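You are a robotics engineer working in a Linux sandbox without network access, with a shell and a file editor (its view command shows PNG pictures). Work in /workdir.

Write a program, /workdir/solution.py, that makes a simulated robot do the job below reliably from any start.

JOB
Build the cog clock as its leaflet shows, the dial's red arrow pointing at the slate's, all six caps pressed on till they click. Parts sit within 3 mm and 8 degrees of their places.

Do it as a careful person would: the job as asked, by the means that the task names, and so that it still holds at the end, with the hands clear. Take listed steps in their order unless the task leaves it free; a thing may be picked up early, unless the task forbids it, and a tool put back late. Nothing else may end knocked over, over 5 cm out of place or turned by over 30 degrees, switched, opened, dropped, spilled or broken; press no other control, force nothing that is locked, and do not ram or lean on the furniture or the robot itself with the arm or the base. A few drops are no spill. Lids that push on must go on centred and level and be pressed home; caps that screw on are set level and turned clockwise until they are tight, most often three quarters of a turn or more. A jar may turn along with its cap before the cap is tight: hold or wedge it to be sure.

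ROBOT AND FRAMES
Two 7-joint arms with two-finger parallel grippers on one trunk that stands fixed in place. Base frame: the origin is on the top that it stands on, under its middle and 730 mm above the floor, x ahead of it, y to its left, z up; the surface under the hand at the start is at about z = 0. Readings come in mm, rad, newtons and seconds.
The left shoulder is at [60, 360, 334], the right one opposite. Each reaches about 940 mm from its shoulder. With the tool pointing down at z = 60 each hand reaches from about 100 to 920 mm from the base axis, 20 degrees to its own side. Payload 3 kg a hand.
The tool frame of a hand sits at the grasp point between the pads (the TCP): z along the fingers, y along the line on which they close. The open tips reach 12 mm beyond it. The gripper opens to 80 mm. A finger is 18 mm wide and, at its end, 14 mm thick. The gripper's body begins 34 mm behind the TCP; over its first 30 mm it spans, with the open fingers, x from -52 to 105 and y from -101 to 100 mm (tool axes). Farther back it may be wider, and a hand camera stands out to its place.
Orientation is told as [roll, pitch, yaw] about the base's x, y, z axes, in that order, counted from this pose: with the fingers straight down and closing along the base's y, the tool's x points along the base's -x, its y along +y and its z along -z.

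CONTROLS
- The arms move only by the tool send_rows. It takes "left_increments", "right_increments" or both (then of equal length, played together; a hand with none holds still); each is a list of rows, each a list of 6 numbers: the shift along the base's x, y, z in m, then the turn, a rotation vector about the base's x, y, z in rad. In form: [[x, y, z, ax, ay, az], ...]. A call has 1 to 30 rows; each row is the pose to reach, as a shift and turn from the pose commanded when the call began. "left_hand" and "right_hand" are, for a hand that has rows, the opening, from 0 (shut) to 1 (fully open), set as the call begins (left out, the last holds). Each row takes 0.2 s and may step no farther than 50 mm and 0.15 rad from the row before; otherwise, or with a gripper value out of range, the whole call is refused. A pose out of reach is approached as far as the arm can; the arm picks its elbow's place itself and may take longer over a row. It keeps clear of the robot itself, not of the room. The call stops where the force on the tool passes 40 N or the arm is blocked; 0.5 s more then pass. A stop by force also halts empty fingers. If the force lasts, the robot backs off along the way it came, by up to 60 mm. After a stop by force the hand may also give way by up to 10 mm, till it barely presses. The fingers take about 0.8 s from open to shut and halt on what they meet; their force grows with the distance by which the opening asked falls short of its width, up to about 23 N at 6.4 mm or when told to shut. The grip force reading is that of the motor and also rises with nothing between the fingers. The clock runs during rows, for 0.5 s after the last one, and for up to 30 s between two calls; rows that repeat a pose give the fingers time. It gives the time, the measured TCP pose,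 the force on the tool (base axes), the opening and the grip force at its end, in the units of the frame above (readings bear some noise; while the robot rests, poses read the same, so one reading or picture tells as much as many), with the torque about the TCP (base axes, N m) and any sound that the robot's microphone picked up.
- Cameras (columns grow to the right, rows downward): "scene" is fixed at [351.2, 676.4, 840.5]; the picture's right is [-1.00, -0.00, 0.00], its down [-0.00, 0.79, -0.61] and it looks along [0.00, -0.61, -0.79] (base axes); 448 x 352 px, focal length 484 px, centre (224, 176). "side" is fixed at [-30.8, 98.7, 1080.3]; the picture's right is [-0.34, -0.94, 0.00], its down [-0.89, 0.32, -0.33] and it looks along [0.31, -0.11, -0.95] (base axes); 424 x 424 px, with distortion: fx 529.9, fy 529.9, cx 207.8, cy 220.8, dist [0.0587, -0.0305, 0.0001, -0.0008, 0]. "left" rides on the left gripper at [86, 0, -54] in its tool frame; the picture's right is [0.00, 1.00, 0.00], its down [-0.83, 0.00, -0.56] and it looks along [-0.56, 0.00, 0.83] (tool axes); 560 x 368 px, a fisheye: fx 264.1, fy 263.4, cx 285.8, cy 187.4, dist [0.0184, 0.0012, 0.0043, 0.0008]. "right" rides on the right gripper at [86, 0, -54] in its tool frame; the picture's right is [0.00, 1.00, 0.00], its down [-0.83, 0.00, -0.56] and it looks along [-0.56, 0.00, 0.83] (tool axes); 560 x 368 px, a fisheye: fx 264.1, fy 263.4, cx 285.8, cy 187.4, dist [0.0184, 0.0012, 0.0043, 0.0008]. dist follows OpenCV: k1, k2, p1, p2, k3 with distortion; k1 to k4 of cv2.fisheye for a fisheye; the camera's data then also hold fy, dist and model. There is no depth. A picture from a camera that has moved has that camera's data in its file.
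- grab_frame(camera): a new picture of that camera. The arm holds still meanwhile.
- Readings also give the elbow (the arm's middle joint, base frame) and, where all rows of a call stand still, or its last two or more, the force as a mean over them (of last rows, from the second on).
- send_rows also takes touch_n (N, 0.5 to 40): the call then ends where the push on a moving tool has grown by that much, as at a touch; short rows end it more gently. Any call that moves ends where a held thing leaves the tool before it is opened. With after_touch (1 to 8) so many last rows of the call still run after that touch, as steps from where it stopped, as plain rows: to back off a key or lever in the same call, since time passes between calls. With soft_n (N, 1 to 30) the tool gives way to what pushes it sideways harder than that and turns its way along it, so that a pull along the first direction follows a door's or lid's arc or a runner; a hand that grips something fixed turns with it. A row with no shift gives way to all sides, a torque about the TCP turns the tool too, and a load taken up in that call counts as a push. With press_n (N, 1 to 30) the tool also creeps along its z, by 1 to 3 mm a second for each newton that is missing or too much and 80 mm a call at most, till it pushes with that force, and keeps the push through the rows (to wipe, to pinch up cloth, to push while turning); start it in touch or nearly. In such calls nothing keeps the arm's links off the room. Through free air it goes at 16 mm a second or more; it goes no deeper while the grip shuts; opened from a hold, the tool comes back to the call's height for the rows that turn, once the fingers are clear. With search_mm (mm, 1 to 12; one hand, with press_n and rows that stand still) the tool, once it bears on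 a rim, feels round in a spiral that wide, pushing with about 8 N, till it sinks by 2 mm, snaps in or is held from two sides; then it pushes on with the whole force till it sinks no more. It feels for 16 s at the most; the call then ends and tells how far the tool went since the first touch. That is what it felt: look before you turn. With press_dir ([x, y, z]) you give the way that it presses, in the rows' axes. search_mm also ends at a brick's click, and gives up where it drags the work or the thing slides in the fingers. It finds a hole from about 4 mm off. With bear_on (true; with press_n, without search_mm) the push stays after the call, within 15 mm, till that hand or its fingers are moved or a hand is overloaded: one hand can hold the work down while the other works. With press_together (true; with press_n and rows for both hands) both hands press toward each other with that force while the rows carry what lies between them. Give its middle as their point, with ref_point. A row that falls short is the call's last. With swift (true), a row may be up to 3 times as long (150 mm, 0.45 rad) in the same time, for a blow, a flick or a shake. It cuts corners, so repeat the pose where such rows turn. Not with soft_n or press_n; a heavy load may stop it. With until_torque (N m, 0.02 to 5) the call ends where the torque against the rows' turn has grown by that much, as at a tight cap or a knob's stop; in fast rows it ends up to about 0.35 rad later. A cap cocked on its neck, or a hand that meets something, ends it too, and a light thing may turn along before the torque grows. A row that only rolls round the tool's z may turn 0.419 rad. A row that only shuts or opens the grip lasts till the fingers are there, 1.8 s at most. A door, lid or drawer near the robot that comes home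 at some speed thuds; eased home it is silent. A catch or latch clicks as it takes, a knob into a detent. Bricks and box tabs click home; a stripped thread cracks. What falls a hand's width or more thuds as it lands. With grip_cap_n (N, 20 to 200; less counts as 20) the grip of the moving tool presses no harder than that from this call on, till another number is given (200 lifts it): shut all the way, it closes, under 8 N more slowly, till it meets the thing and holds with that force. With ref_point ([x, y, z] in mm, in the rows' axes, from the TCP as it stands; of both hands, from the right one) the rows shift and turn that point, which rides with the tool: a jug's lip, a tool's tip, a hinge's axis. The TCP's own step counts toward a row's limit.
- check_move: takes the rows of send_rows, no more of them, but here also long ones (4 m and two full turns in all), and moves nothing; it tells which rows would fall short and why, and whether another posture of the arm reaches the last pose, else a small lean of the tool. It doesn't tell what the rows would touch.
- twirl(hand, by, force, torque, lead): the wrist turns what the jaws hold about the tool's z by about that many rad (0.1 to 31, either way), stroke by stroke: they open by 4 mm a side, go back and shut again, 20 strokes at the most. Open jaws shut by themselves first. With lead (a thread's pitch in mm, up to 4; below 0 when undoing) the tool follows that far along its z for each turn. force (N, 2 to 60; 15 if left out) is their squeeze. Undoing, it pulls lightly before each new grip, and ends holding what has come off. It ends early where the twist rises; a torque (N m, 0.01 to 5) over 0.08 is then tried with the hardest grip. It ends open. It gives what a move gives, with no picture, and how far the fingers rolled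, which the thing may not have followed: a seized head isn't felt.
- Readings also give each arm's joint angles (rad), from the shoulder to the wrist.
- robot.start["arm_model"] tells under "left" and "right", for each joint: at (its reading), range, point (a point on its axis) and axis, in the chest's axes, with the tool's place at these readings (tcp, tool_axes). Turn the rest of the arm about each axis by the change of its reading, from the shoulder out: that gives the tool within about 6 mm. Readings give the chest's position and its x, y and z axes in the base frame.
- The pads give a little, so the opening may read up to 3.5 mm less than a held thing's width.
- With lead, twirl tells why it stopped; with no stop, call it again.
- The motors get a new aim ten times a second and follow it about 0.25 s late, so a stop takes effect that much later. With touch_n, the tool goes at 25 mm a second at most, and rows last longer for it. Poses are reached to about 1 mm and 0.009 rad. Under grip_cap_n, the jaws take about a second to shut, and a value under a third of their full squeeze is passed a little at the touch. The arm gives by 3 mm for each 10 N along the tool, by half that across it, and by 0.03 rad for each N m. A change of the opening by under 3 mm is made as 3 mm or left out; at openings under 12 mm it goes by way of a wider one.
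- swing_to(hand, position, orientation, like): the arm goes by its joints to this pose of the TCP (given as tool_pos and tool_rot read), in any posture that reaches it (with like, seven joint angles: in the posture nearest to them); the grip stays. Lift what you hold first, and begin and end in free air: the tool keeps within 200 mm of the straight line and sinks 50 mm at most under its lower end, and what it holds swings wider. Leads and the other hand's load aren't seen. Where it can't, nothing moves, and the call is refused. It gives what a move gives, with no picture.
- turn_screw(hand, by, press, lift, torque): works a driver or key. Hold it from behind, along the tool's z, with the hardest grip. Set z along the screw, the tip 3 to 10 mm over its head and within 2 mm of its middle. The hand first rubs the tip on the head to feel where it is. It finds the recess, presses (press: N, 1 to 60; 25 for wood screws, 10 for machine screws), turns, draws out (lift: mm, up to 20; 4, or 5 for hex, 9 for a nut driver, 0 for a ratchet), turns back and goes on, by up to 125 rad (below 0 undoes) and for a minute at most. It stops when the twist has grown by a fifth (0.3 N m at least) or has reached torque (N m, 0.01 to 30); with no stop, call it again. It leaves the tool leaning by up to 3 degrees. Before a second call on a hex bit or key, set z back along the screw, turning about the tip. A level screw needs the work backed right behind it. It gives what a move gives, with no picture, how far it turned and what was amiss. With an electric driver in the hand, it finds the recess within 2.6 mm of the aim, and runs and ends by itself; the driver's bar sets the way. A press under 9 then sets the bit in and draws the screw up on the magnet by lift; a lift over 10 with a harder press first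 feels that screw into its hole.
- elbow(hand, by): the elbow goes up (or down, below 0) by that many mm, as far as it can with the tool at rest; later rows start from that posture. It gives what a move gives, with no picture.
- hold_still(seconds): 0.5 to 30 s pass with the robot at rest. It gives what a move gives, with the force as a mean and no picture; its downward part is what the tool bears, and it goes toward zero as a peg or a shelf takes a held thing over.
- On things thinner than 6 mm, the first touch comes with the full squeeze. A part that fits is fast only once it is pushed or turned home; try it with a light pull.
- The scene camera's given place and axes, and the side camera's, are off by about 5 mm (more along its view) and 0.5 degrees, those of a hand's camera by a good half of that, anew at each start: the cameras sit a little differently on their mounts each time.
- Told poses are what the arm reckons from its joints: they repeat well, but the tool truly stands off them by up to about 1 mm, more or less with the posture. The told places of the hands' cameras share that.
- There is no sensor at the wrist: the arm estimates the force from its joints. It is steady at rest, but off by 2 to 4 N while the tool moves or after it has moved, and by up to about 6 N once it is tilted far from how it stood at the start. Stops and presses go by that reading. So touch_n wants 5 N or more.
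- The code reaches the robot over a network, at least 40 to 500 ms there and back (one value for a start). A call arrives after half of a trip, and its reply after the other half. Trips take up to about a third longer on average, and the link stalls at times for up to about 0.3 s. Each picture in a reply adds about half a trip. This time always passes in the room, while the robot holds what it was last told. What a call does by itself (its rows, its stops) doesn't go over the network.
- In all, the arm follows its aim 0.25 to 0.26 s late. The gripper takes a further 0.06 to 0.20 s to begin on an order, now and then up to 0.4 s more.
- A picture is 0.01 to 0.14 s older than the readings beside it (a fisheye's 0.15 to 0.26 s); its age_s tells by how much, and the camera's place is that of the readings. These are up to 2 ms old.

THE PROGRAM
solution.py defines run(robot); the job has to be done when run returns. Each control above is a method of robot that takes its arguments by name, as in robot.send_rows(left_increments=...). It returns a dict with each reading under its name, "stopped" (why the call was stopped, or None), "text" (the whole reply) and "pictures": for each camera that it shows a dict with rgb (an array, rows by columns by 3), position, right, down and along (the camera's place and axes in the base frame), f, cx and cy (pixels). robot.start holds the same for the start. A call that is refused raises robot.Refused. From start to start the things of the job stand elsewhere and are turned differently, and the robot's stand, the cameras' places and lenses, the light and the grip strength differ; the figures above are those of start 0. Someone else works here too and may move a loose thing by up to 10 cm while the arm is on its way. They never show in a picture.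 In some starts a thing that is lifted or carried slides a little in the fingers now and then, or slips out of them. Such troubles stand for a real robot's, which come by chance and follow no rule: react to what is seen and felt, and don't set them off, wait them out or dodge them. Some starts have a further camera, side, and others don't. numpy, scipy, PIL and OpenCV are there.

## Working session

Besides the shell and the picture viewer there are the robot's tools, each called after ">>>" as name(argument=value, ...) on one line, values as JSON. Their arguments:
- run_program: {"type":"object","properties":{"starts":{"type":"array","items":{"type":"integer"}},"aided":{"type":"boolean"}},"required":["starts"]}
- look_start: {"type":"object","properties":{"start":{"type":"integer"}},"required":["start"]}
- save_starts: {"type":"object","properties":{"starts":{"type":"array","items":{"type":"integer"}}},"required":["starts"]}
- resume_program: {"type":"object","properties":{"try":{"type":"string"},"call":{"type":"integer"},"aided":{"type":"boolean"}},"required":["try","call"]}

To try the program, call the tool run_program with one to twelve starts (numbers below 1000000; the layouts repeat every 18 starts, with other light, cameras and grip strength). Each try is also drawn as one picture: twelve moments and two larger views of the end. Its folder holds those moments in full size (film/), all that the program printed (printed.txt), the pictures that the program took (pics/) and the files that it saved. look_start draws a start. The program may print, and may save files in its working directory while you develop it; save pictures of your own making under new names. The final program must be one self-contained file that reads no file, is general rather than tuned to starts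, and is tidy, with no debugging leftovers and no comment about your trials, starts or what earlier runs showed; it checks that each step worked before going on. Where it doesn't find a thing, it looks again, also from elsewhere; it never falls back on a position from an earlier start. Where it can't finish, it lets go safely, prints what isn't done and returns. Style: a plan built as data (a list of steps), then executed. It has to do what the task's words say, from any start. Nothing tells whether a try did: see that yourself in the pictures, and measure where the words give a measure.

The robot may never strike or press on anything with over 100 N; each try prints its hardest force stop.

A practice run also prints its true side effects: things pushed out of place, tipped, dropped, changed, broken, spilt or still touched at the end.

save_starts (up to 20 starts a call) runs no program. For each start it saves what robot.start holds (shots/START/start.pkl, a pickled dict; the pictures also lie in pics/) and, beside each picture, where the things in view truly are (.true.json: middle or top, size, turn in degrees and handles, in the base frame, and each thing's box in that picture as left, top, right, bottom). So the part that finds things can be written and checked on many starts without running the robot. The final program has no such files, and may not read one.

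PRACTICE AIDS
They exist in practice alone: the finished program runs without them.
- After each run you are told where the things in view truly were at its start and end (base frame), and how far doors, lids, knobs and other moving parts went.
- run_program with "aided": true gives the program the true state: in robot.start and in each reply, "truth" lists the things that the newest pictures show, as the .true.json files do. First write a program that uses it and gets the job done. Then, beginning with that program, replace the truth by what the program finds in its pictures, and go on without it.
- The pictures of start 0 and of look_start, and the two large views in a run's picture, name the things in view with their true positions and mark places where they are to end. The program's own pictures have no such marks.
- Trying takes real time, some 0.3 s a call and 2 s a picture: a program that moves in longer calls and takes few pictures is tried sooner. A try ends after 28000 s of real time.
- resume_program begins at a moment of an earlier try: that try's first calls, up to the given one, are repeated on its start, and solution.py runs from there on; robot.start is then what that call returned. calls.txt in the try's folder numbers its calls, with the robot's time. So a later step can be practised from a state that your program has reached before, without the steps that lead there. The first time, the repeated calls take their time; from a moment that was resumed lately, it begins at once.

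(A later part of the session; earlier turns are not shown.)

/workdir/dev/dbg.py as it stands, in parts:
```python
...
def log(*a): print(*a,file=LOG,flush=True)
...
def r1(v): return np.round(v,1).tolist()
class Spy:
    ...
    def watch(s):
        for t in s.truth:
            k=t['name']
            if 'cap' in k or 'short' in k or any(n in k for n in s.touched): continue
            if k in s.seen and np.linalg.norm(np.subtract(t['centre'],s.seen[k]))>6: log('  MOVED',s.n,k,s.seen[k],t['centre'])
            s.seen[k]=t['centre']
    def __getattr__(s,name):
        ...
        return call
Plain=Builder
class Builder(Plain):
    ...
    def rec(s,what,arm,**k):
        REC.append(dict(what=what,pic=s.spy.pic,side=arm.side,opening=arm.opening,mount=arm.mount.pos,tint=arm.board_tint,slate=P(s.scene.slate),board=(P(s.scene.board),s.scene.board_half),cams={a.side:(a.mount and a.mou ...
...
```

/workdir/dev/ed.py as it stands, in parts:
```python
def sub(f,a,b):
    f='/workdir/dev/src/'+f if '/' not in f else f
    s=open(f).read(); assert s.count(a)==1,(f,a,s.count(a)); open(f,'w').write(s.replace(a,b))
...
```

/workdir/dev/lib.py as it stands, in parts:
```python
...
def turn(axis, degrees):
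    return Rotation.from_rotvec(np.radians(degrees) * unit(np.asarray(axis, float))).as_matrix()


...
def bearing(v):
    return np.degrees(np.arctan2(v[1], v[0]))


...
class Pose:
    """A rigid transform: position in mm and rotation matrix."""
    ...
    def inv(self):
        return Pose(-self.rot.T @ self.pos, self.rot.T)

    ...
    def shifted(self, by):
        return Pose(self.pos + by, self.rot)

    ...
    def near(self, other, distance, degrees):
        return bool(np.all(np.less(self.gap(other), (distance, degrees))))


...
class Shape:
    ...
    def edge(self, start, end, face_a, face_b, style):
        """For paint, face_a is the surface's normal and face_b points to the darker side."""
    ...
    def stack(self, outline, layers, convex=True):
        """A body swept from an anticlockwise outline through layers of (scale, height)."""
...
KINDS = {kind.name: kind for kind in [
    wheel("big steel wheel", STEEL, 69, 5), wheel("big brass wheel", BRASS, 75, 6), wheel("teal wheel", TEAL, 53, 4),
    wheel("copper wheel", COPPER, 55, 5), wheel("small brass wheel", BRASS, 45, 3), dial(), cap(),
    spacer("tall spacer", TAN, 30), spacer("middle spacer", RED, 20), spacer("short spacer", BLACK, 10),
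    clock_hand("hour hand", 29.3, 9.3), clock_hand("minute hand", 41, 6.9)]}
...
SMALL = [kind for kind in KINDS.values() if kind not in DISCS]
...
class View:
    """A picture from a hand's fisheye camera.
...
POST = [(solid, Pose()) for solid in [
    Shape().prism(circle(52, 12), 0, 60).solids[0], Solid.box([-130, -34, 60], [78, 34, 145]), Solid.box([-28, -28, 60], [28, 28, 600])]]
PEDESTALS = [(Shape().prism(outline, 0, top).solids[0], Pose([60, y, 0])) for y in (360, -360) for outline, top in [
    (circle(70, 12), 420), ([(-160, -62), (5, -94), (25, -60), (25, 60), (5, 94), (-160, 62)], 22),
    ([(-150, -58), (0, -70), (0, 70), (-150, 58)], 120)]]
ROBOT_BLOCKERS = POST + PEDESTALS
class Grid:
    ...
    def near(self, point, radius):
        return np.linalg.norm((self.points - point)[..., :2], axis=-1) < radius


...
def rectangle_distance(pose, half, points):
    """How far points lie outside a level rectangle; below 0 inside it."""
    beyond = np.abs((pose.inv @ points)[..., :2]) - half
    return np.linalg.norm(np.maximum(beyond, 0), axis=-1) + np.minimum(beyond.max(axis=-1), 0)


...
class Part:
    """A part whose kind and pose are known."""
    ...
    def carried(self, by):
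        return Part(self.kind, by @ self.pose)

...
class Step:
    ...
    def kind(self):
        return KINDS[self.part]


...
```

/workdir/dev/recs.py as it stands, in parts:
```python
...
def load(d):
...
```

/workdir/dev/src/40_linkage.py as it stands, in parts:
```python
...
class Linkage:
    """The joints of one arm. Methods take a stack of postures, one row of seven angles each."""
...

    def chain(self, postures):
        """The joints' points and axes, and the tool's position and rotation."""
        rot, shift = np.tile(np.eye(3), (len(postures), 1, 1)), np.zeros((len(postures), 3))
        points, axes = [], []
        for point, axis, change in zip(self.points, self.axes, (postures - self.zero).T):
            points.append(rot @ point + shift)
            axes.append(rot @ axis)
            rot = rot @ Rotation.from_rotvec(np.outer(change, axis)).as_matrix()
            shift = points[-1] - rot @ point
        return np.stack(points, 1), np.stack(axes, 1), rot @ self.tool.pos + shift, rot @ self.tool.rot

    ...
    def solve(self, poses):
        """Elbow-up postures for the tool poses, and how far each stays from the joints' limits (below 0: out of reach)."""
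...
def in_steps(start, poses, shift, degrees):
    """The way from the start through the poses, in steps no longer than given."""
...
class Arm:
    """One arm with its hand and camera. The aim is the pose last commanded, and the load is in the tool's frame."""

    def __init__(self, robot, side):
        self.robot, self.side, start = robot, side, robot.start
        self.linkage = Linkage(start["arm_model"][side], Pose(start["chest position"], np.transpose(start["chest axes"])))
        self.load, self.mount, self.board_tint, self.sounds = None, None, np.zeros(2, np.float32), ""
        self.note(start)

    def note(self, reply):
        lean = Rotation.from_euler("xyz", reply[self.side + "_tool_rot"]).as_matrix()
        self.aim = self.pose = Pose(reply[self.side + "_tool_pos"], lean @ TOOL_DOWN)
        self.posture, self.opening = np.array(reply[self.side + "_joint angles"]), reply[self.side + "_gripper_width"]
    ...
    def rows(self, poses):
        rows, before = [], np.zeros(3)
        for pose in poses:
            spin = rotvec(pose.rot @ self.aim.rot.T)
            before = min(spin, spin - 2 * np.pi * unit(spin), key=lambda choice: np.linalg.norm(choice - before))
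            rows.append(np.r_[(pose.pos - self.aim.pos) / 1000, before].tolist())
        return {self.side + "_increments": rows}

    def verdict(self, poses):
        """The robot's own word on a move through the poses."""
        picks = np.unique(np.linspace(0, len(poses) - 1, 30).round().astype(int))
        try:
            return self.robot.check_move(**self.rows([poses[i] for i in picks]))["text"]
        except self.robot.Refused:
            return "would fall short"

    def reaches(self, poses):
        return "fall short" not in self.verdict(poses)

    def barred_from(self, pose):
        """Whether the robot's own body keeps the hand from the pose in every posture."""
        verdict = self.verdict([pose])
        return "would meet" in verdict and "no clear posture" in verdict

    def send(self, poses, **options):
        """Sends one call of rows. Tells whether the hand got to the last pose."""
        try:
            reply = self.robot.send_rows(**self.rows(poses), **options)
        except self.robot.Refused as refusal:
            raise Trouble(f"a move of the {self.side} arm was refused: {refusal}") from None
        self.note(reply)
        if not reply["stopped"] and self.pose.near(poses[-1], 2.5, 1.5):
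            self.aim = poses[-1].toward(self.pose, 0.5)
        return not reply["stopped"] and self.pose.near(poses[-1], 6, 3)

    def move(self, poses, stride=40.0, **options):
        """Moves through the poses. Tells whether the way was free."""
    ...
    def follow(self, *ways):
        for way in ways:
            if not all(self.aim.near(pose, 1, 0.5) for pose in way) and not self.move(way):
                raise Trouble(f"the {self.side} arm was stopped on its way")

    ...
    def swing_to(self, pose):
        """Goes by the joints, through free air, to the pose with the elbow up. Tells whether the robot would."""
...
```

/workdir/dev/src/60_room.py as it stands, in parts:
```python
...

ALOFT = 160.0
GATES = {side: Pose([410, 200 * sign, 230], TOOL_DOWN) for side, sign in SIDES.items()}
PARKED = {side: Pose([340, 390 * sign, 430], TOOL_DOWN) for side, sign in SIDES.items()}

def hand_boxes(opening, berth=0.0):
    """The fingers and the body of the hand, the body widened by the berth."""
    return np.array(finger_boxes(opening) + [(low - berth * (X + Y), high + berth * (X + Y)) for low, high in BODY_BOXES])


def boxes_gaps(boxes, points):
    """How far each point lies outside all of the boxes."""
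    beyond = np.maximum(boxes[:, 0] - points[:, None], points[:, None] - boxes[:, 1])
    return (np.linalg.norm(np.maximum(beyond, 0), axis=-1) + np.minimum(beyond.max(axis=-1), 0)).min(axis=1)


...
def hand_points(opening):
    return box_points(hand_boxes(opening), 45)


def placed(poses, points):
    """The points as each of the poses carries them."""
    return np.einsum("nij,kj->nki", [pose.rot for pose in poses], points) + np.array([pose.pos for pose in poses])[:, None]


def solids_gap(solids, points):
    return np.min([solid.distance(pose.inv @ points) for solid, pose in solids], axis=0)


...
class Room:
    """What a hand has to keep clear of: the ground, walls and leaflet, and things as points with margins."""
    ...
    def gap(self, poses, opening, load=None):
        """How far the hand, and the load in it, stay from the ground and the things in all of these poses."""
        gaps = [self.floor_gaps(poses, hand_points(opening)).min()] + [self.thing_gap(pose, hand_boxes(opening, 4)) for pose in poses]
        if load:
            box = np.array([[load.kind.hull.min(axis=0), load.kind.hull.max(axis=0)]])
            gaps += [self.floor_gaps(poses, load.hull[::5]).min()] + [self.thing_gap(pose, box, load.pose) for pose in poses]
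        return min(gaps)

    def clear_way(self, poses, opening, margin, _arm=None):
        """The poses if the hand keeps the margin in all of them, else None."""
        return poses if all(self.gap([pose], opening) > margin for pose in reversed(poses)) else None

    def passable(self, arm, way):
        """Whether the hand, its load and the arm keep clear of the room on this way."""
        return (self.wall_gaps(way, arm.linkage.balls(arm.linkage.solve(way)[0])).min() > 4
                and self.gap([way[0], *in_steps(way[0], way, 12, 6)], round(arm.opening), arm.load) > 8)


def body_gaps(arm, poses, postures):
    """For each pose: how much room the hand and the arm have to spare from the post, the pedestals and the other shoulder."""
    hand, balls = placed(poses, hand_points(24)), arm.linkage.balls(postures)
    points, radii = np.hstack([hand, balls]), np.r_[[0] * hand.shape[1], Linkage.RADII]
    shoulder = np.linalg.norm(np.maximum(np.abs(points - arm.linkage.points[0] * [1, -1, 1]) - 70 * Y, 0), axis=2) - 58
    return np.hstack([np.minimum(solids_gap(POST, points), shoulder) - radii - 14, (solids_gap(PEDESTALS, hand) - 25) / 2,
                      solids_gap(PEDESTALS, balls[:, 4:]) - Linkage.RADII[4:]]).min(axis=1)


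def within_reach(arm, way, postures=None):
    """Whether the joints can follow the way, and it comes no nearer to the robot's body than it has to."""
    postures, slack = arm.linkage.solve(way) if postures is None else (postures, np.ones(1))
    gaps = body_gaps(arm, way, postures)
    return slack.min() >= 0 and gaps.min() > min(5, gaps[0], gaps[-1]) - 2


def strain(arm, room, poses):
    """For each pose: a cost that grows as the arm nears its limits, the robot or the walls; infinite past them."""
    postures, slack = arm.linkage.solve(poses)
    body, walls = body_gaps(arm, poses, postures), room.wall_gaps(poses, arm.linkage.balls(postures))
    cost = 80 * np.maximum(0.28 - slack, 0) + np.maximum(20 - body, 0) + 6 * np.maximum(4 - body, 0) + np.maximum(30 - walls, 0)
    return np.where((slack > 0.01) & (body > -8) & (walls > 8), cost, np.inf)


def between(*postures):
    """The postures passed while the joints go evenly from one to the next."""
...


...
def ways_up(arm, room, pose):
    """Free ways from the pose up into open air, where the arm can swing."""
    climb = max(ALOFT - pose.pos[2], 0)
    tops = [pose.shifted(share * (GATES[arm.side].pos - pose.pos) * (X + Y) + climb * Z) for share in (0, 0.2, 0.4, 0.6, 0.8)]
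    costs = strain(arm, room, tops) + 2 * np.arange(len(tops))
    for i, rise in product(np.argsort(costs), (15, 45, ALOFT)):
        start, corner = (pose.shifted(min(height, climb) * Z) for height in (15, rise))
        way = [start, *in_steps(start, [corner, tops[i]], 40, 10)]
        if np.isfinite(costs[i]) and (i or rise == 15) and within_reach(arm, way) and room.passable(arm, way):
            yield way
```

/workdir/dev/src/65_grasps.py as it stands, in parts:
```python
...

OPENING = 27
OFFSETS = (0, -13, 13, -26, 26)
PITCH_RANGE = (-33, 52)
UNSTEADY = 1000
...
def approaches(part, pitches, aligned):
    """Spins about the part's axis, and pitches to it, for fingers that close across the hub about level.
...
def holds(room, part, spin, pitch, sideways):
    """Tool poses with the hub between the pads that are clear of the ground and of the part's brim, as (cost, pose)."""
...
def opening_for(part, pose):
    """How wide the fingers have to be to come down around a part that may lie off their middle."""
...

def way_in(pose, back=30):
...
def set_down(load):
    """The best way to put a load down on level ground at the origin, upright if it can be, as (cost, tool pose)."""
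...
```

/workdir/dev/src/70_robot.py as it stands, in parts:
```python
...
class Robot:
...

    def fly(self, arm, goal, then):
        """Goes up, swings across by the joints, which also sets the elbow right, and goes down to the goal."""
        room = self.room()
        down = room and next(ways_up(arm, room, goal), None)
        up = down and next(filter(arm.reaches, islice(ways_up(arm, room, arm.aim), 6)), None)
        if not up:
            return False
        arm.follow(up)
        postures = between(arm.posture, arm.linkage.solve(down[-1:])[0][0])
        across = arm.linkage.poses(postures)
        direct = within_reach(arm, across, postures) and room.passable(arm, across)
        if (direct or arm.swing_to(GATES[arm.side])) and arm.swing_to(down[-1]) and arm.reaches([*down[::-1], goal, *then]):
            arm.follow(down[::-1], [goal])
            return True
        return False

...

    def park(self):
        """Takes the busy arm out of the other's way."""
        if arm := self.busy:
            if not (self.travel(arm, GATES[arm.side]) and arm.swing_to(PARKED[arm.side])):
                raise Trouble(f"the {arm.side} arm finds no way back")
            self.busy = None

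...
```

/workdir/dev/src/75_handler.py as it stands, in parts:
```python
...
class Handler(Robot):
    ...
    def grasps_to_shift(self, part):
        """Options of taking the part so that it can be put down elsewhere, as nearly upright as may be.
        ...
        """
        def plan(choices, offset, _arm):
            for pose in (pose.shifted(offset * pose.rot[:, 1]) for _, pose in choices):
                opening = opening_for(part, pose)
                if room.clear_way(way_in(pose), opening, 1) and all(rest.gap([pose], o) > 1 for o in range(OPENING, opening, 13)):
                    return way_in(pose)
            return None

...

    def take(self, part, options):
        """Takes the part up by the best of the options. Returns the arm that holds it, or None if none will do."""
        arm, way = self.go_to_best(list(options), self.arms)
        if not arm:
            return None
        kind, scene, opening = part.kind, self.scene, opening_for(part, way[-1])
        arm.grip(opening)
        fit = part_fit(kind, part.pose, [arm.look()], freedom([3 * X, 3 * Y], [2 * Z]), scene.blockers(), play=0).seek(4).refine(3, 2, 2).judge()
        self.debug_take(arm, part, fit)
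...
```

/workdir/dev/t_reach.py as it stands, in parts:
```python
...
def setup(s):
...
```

```bash
cd /workdir && cat > dev/t_orc.py <<'EOF'
import pickle,re,collections,numpy as np,sys
out=pickle.load(open(sys.argv[1]+'/map.pkl','rb')); G=collections.defaultdict(list)
for side,p,c,rad,ped,post,text,way in out:
    m=re.search(r'\(row (\d+): ([^;]*);',text); r='ok' if not m else m.group(1)+m.group(2)[-6:].replace(' ','')
    G[side,p[0],abs(c[2])].append(f"{c[0]},{c[1]},{c[2]},{c[3]} r{rad:.0f} p{ped:.0f} q{post:.0f} {r}")
for k,v in G.items():
    ok=[x for x in v if x.endswith('ok')]; print(k,len(v),'OK',len(ok),' | '.join(ok[:6]),'\n    NO',' | '.join([x for x in v if not x.endswith('ok')][:6]))
EOF
python dev/t_orc.py runs/022_start4
```

```text
('left', 59.5, 0) 6 OK 0  
    NO 296,52,0,-6 r96 p7 q7 29sbody | 304,52,0,-6 r94 p6 q30 28sbody | 312,52,0,-6 r91 p5 q51 28sbody | 312,46,0,-6 r86 p4 q39 22sbody | 304,46,0,-6 r85 p5 q20 22sbody | 240,46,0,-6 r85 p3 q2 23sbody
('left', 155, 0) 44 OK 0  
    NO 32,52,0,-6 r98 p30 q30 29sbody | 40,52,0,-6 r97 p29 q27 28sbody | 24,52,0,-6 r96 p27 q31 28sbody | 208,-34,0,6 r96 p27 q0 26sbody | 48,52,0,-6 r95 p27 q35 28sbody | 16,52,0,-6 r94 p25 q34 28sbody
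('left', 59.5, 26) 13 OK 2 304,52,26,-6 r94 p6 q8 ok | 312,52,26,-6 r91 p5 q31 ok 
    NO 288,52,-26,-6 r95 p20 q7 27sbody | 304,40,26,-6 r92 p5 q10 29sbody | 312,46,26,-6 r90 p4 q20 30sbody | 296,40,26,-6 r90 p5 q3 25sbody | 312,40,26,-6 r89 p3 q21 22sbody | 296,52,-26,-6 r89 p21 q30 25sbody
('left', 155, 26) 89 OK 0  
    NO 24,52,-26,-6 r100 p32 q28 30sbody | 40,52,26,-6 r100 p31 q32 30sbody | 48,52,26,-6 r99 p31 q34 29sbody | 32,52,-26,-6 r98 p30 q25 29sbody | 16,52,-26,-6 r98 p30 q32 30sbody | 32,52,26,-6 r98 p28 q34 29sbody
('right', 59.5, 0) 4 OK 0  
    NO 128,-34,0,6 r89 p4 q5 23sbody | 120,-25,0,6 r80 p3 q10 20sbody | 128,-25,0,6 r79 p3 q9 20sbody | 312,40,0,-6 r78 p3 q8 19erarm
('right', 155, 0) 26 OK 0  
    NO 32,52,0,-6 r98 p30 q85 29sbody | 40,52,0,-6 r97 p29 q79 28sbody | 24,52,0,-6 r96 p27 q97 29sbody | 48,52,0,-6 r95 p27 q76 28sbody | 16,52,0,-6 r94 p25 q113 28sbody | 56,52,0,-6 r93 p25 q75 27sbody
('right', 59.5, 26) 6 OK 0  
    NO 120,-34,26,6 r84 p15 q1 21erarm | 128,-25,-26,6 r81 p3 q8 20sbody | 112,-25,26,6 r79 p10 q7 19sbody | 128,-34,26,6 r78 p9 q34 20sbody | 312,52,-26,-6 r76 p7 q3 20sbody | 120,-25,26,6 r72 p4 q7 19sbody
('right', 155, 26) 50 OK 2 48,52,26,-6 r99 p31 q93 ok | 16,52,-26,-6 r98 p30 q106 ok 
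    NO 24,52,-26,-6 r100 p32 q86 30sbody | 40,52,26,-6 r100 p31 q99 30sbody | 32,52,-26,-6 r98 p30 q65 29sbody | 32,52,26,-6 r98 p28 q107 29sbody | 40,52,-26,-6 r97 p28 q58 28sbody | 24,52,26,-6 r96 p27 q118 29sbody
```

```bash
cd /workdir/dev && cat > t_self7.py <<'EOF'
from t_self import *
from scipy.optimize import minimize
np.set_printoptions(precision=1,suppress=True,linewidth=200,legacy='1.25')
D=[(s[1],s[2]=='ok',80) for s in S if s[2] in('ok','body')]
for side,p,c,rad,ped,post,text,way in pickle.load(open('../runs/022_start4/map.pkl','rb')):
    way=[Pose(*w) for w in way]; m=re.search(r'\(row (\d+): ([^;]*);',text); o=27+2*abs(c[2])
    if not m: D.append((way[-1],True,o))
    elif 'body' in m.group(2) and int(m.group(1))>14: k=int(m.group(1))-1; D+=[(way[k-1],True,o),(way[k],False,o)]
D=[d for d in D if abs(d[0].pos[1])>120]
P=[d[0] for d in D]; ok=np.array([d[1] for d in D]); op=np.array([d[2] for d in D]); print(len(P),(~ok).sum())
pos=np.array([p.pos for p in P]); rot=np.array([p.rot for p in P]); sg=np.sign(pos[:,1])
def seg(a,b,n=7): return np.linspace(a,b,n)
def gaps(t):
    dx,top,shrink=t[:3]; G=[]
    def add(pts,r):
        w=np.einsum('nij,nkj->nki',rot,np.broadcast_to(pts,(len(P),)+pts.shape[-2:]))+pos[:,None]
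        d=np.hypot(w[...,0]-60-dx,np.abs(w[...,1])-360)+shrink*np.clip((w[...,2]-top)/50,0,1)
        G.append(d.min(1)-r)
    y,z,r=t[3:6]; add(np.stack([np.c_[0*op,s*(op/2+y),0*op+z] for s in(-1,1)],1),r)
    x,y,z,r=t[6:10]; add(np.vstack([seg([s*x,-y,z],[s*x,y,z],15) for s in(-1,1)]),r)
    x,y,z,r=t[10:14]; add(np.vstack([seg([s*x,-y,z],[s*x,y,z],15) for s in(-1,1)]),r)
    x,y,z,r=t[14:18]; add(np.array([[x,-y,z],[x,y,z]]),r)
    x,y,z,r=t[18:22]; add(np.array([[x,-y,z],[x,y,z]]),r)
    x,y,z,r=t[22:26]; add(np.array([[x,-y,z],[x,y,z]]),r)
    add(seg([0,0,-110],[0,0,t[26]]),t[27])
    return np.array(G)
t0=np.array([0,140,12, 10,8,100, 15,95,-42,103, 15,95,-92,105, 97,15,-50,100, 105,15,-100,100, -52,20,-55,100, -270,140.])
def loss(t):
    g=-np.log(np.exp(-np.clip(gaps(t),-50,200)/1.0).sum(0)); return np.logaddexp(0,np.clip(-np.where(ok,g,-g)/1.2,-40,8)).sum()+(((t-t0)/12)**2).sum()
t=minimize(loss,t0,method='L-BFGS-B').x; t=minimize(loss,t,method='Powell').x
print(t[:3]); [print(n,t[a:b]) for n,a,b in(('finger',3,6),('slide',6,10),('body',10,14),('cam',14,18),('cam2',18,22),('plug',22,26),('wrist',26,28))]
G=gaps(t); g=G.min(0); print(loss(t),'bad',np.percentile(g[~ok],[50,75,90,95,98]),'ok',np.percentile(g[ok],[0,1,3,10]),collections.Counter(G.argmin(0)[~ok].tolist()))
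EOF
python t_self7.py
```

```text
1102 364
[ -0.3 152.3  55.9]
finger [  9.8  -1.3 117.7]
slide [ 11.   94.7 -44.7 108.8]
body [   8.7   88.4 -100.5  115.6]
cam [ 93.5   8.2 -59.5 111.7]
cam2 [111.1   9.2 -97.6 101.7]
plug [-51.9  12.3 -45.2 103.2]
wrist [-281.6  151.4]
389.02048176854026 bad [-1.5 -0.4  0.4  1.   2.3] ok [-20.2  -7.3  -2.9   0.5] Counter({3: 131, 0: 102, 1: 55, 2: 35, 5: 27, 4: 8, 6: 6})
```

```bash
cd /workdir/dev && python - <<'EOF'
from lib import *; import pickle,data,glob
np.set_printoptions(precision=1,suppress=True,linewidth=200,legacy='1.25')
R=pickle.load(open('../runs/021_start9/rec.pkl','rb')); r=[r for r in R if r['what']=='take'][0]
v=View(data.pic('../runs/021_start9/pics/164_right'),r['opening']); part=Part(KINDS[r['part'][0]],Pose(*r['part'][1]))
print(r['opening'],v.tool.inv@part.middle,v.tool.pos,v.tool.rot[:,1],v.tool.axis,180-v.tool.tilt)
b=Pose(*r['board'][0]); print(rectangle_distance(b,r['board'][1],part.middle),b.yaw,[t['centre'] for t in r['truth'] if 'middle' in t['name']])
EOF
```

```text
52.9 [ 6.2 13.8 47.6] [151.2 238.3  54.4] [-0.9 -0.5 -0. ] [-0.2  0.4 -0.9] 29.954936449611722
8.074181002300804 0.09240284687276609 [[131.0, 248.0, 10.0]]
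```

```bash
cd /workdir && python - <<'EOF'
import sys; sys.path.insert(0,'dev')
from ed import *
between('60_room.py','def body_gaps(','def within_reach','''def body_gaps(arm, poses, postures, opening=24):
    """For each pose: how much room the hand and the arm have to spare from the post, the pedestals and the other shoulder.

    Round each pedestal the robot keeps a berth of its own for the hand.
    """
    hand, balls = placed(poses, hand_points(opening)), arm.linkage.balls(postures)
    points, radii = np.hstack([hand, balls]), np.r_[[0] * hand.shape[1], Linkage.RADII]
    shoulder = np.linalg.norm(np.maximum(np.abs(points - arm.linkage.points[0] * [1, -1, 1]) - 70 * Y, 0), axis=2) - 58
    berth = np.hypot(hand[..., 0] - 60, np.abs(hand[..., 1]) - 360) - np.interp(hand[..., 2], (10, 45, 150, 200), (88, 101, 101, 90))
    return np.hstack([np.minimum(solids_gap(POST, points), shoulder) - radii - 14, berth, 2 * solids_gap(PEDESTALS, hand) - 14,
                      solids_gap(PEDESTALS, balls[:, 4:]) - Linkage.RADII[4:]]).min(axis=1)


''')
sub('60_room.py','postures, opening=24):','postures):'); sub('60_room.py','hand_points(opening)), arm.linkage.balls(postures)','hand_points(OPENING)), arm.linkage.balls(postures)')
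sub('65_grasps.py','OPENING = 27\n',''); sub('60_room.py','ALOFT = 160.0\n','ALOFT = 160.0\nOPENING = 27\n')
between('60_room.py','    costs = strain(arm, room, tops)','\0' and None,'''    costs = strain(arm, room, tops) + 2 * np.arange(len(tops))
    *postures, gate = arm.linkage.solve([*tops, GATES[arm.side]])[0]
    for i, rise in product(np.argsort(costs), (15, 45, ALOFT)):
        start, corner = (pose.shifted(min(height, climb) * Z) for height in (15, rise))
        way, onward = [start, *in_steps(start, [corner, tops[i]], 40, 10)], between(postures[i], gate)
        if (np.isfinite(costs[i]) and (i or rise == 15) and within_reach(arm, way) and room.passable(arm, way)
                and within_reach(arm, arm.linkage.poses(onward), onward)):
            yield way
''')
sub('60_room.py','    def passable(self','''    def can_slide(self, part, shift):
        """Whether a small part can slide so far and come no nearer to a thing or an edge."""
        gaps = [np.linalg.norm((self.points - part.middle - share * shift)[:, :2], axis=1).min() for share in np.linspace(0, 1, 6)]
        return min(gaps) >= min(gaps[0], part.kind.hub + 6)

    def passable(self''')
between('40_linkage.py','    def verdict(','    def send(','''    def reaches(self, poses):
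        """The robot's own word on whether the arm can pass through the poses."""
        picks = np.unique(np.linspace(0, len(poses) - 1, 30).round().astype(int))
        try:
            return "fall short" not in self.robot.check_move(**self.rows([poses[i] for i in picks]))["text"]
        except self.robot.Refused:
            return False

''')
sub('40_linkage.py','''    """One arm with its hand and camera. The aim is the pose last commanded, and the load is in the tool's frame."""''','''    """One arm with its hand and camera.

    The aim is the pose last commanded, the load is in the tool's frame, and the retreat is the way out of a tight place.
    """''')
sub('40_linkage.py','''        self.load, self.mount, self.board_tint, self.sounds = None, None, np.zeros(2, np.float32), ""
''','''        self.load, self.retreat, self.sounds = None, [], ""
        self.mount, self.board_tint = None, np.zeros(2, np.float32)
''')
between('70_robot.py','    def fly(','    def park(','''    def fly(self, arm, goal, then, tight=False):
        """Goes up, swings across by the joints, which also sets the elbow right, and goes down to the goal."""
        room = self.room()
        if not (rise := room and next(ways_up(arm, room, goal), None)):
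            return False
        down, top = [*rise[::-1], goal], arm.linkage.solve(rise[-1:])[0][0]
        across = arm.linkage.poses(between(arm.posture, top))
        if tight and not arm.reaches([*across, *down, *then]) and arm.reaches(across):
            return False
        if not (up := next(filter(arm.reaches, islice(ways_up(arm, room, arm.aim), 6)), None)):
            return False
        arm.follow(up)
        postures = between(arm.posture, top)
        across = arm.linkage.poses(postures)
        direct = within_reach(arm, across, postures) and room.passable(arm, across)
        if (direct or arm.swing_to(GATES[arm.side])) and arm.swing_to(down[0]) and arm.reaches([*down, *then]):
            arm.retreat = rise if tight else []
            arm.follow(down[:-1], [goal])
            return True
        return False

    def travel(self, arm, goal, then=()):
        """Takes the hand to the goal, if there is a way there and on through the later poses. Tells whether there was."""
        if self.busy is not arm:
            self.park()
            self.busy = arm
            arm.swing_to(GATES[arm.side])
        if retreat := [pose for pose in arm.retreat if pose.pos[2] > arm.aim.pos[2]]:
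            arm.move(retreat)
        arm.retreat, ends = [], [goal, *then]
        if body_gaps(arm, ends, arm.linkage.solve(ends)[0]).min() < 12:
            return self.fly(arm, goal, then, tight=True)
        low = arm.load or arm.aim.near(goal, 90, 30)
        return any(go(arm, goal, then) for go in ((self.glide, self.fly) if low else (self.fly, self.glide)))

''')
between('75_handler.py','        def plan(choices, offset','    def take(','''        def plan(poses, _arm):
            for pose in poses:
                opening = opening_for(part, pose)
                if room.clear_way(way_in(pose), opening, 1) and all(rest.gap([pose], o) > 1 for o in range(OPENING, opening, 13)):
                    return way_in(pose)
            return None

        room, rest = Room(self.scene, part), Room(self.scene, ignored=part)
        hemmed_in = part.kind in SMALL and solids_gap(ROBOT_BLOCKERS, part.middle) < 120
        for spin, pitch, lean in approaches(part, (-34, -30, -22, -12, 0, 15, 30, 40, 46, 50, 53, 56), aligned=False):
            choices = [(cost + set_down(part.carried(pose.inv))[0], pose) for cost, pose in holds(room, part, spin, pitch, sideways=True)]
            choices = [choice for choice in choices if choice[0] < UNSTEADY]
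            for offset in (OFFSETS if hemmed_in else [0]) if choices else []:
                ranked = sorted(choices, key=lambda choice: choice[0] + bool(offset) * choice[1].pos[2])[:10]
                sweep = offset * ranked[0][1].rot[:, 1]
                if rest.can_slide(part, sweep):
                    poses = [pose.shifted(sweep) for _, pose in ranked]
                    yield ranked[0][0] + 0.05 * abs(lean) + 5 * abs(offset) ** 0.5, poses[0], partial(plan, poses)

''')
sub('/workdir/dev/dbg.py','Plain=Builder','''_note=Arm.note
TRAIL=[]
def note(arm,reply):
    try: _note(arm,reply)
    finally:
        B=arm.linkage.balls(arm.posture[None])[0]; g=(solids_gap(POST,B)-Linkage.RADII); h=solids_gap(POST,arm.pose@hand_points(27)).min()
        if min(g.min(),h)<4: log('  NEAR POST',arm.side,r1(g),r1(h),r1(arm.posture))
Arm.note=note
_send=Arm.send
def send(arm,poses,**k): TRAIL.extend((p,round(arm.opening)) for p in in_steps(arm.aim,poses,10,5)); del TRAIL[:-600]; return _send(arm,poses,**k)
Arm.send=send
Plain=Builder''')
sub('/workdir/dev/dbg.py',"s.seen[k],t['centre'])\n","s.seen[k],t['centre'],'hand passed at',r1(min((boxes_gaps(hand_boxes(o),(p.inv@s.seen[k])[None])[0] for p,o in TRAIL),default=0)))\n")
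EOF
python dev/build.py && cat > dev/t_opts.py <<'EOF'
from t_reach import *
def show(s,part):
    b,sc,spots=setup(s); sc.loose=[t for t in spots if np.linalg.norm((t.middle-part.middle)[:2])>18]+[part]
    t0=time.time(); room=Room(sc); opts=list(b.grasps_to_shift(part)); print(s,part.kind.name,part.middle,'tilt',round(part.pose.tilt),len(opts),f'{time.time()-t0:.0f}s')
    for arm in b.arms if opts else ():
        arm.aim=GATES[arm.side]; ends=[o[1] for o in opts]; c=strain(arm,room,ends)+[o[0] for o in opts]; q,sl=arm.linkage.solve(ends); g=body_gaps(arm,ends,q); out=[]; n=0
        for i in np.argsort(c):
            if not np.isfinite(c[i]) or len(out)>=4: break
            w=opts[i][2](arm); n+=1
            if w: out.append(f"c{c[i]:.0f} g{g[i]:.0f} y{bearing(-ends[i].rot[:,0]):.0f} t{180-ends[i].tilt:.0f} o{(w[-1].inv@part.middle)[1]:.0f} sl{sl[i]:.2f} up{int(next(ways_up(arm,room,w[0]),None) is not None)}")
        print('   ',arm.side[0],np.isfinite(c).sum(),n,' | '.join(out))
if __name__=='__main__':
    for s in (4,9,8):
        for r in pickle.load(open(f'/workdir/runs/021_start{s}/rec.pkl','rb')):
            if r['what']=='examine' and r['found']:
                p=Part(KINDS[r['found'][0]],Pose(*r['found'][1]))
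                if solids_gap(ROBOT_BLOCKERS,p.middle)<68: show(s,p)
    show(10,Part(KINDS['short spacer'],Pose([182,313,8],turn(Z,94)@turn(X,90))@Pose([0,0,-5])))
EOF
python dev/t_opts.py
```

```text
4 cap [ 59. 244.   6.] tilt 0 1320 3s
    l 12 12 c128 g-7 y-133 t50 o-13 sl0.10 up0 | c134 g-5 y-133 t40 o-26 sl0.02 up0 | c146 g-8 y-133 t46 o-26 sl0.08 up1
    r 0 0 
9 cap [ 155. -299.   18.] tilt 0 871 3s
    l 34 16 c67 g1 y-120 t34 o-26 sl0.80 up1 | c82 g-1 y-0 t46 o-26 sl0.81 up1 | c89 g-0 y75 t46 o26 sl0.16 up1 | c99 g-3 y60 t46 o26 sl0.65 up1
    r 31 13 c81 g1 y75 t53 o26 sl0.12 up1 | c87 g-0 y75 t53 o13 sl0.10 up1 | c90 g0 y75 t50 o26 sl0.09 up1 | c98 g-0 y75 t46 o26 sl0.05 up1
9 middle spacer [131. 248.  10.] tilt 0 528 2s
    l 8 8 
    r 28 6 c52 g0 y117 t22 o0 sl0.67 up0 | c63 g-1 y132 t22 o0 sl0.85 up1 | c68 g2 y132 t22 o-26 sl0.80 up0 | c72 g-2 y117 t30 o0 sl0.48 up1
9 hour hand [120.  40.   5.] tilt 180 51 1s
    l 5 5 
    r 2 2 
8 short spacer [159. 273.  17.] tilt 0 951 3s
    l 84 9 c23 g13 y-61 t53 o-0 sl0.17 up1 | c25 g12 y-16 t53 o0 sl0.17 up1 | c28 g10 y-1 t53 o0 sl0.14 up1 | c31 g7 y-61 t50 o0 sl0.14 up1
    r 86 8 c15 g13 y-61 t53 o-0 sl0.33 up1 | c16 g12 y-16 t53 o0 sl0.85 up1 | c17 g10 y-1 t53 o0 sl0.76 up1 | c20 g7 y-61 t50 o0 sl0.35 up1
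8 tall spacer [ 91. 204.  15.] tilt 0 1395 7s
    l 122 26 c27 g10 y-63 t40 o0 sl0.11 up1 | c27 g19 y147 t34 o0 sl0.01 up1 | c28 g17 y132 t34 o0 sl0.03 up1 | c38 g6 y117 t34 o0 sl0.04 up1
    r 76 6 c12 g12 y147 t34 o0 sl0.89 up1 | c13 g9 y147 t30 o0 sl0.91 up1 | c14 g7 y-33 t30 o0 sl0.91 up1 | c19 g4 y132 t30 o0 sl0.65 up1
8 cap [  6. 237.   8.] tilt 1 1392 4s
    l 12 7 c74 g2 y-125 t46 o26 sl0.11 up0 | c110 g-6 y-125 t40 o0 sl0.04 up0 | c114 g-4 y-125 t50 o26 sl0.15 up0 | c118 g-5 y-125 t46 o13 sl0.12 up0
    r 0 0 
10 short spacer [182. 313.   8.] tilt 90 60 1s
    l 3 3 
    r 6 6 
```

```bash
cd /workdir; ls; ls dev dev/src; wc -l dev/src/*.py; ls runs | tail -5
```

```text
dev
log.txt
pics
runs
shots
solution.py
start0
view
dev:
ba_slate.py
build.py
data.py
dbg.py
draw.py
ed.py
gather.py
geo.py
hard.pkl
lib.py
mot.py
mot0.py
pics.py
recs.py
scan1.py
scan2.py
scanview.py
selfmap.py
sheet.py
src
src_018
survey_old.py
t_align.py
t_bias.py
t_hard.py
t_opts.py
t_orc.py
t_reach.py
t_rec.py
t_self.py
t_self2.py
t_self3.py
t_self4.py
t_self5.py
t_self6.py
t_self7.py
t_shape.py
t_show.py
t_slide.py
t_spots.py
t_stand.py
t_survey.py
touch1.py
truth_tab.py
x_near.py
x_oracle.py

dev/src:
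10_geometry.py
20_shapes.py
25_catalogue.py
30_vision.py
40_linkage.py
50_scene.py
55_recognition.py
60_room.py
65_grasps.py
70_robot.py
75_handler.py
80_builder.py
90_plan.py
  126 dev/src/10_geometry.py
   78 dev/src/20_shapes.py
  136 dev/src/25_catalogue.py
  290 dev/src/30_vision.py
  178 dev/src/40_linkage.py
  240 dev/src/50_scene.py
   65 dev/src/55_recognition.py
  171 dev/src/60_room.py
   69 dev/src/65_grasps.py
  127 dev/src/70_robot.py
  143 dev/src/75_handler.py
  234 dev/src/80_builder.py
   38 dev/src/90_plan.py
 1895 total
021_start17
021_start4
021_start8
021_start9
022_start4
```

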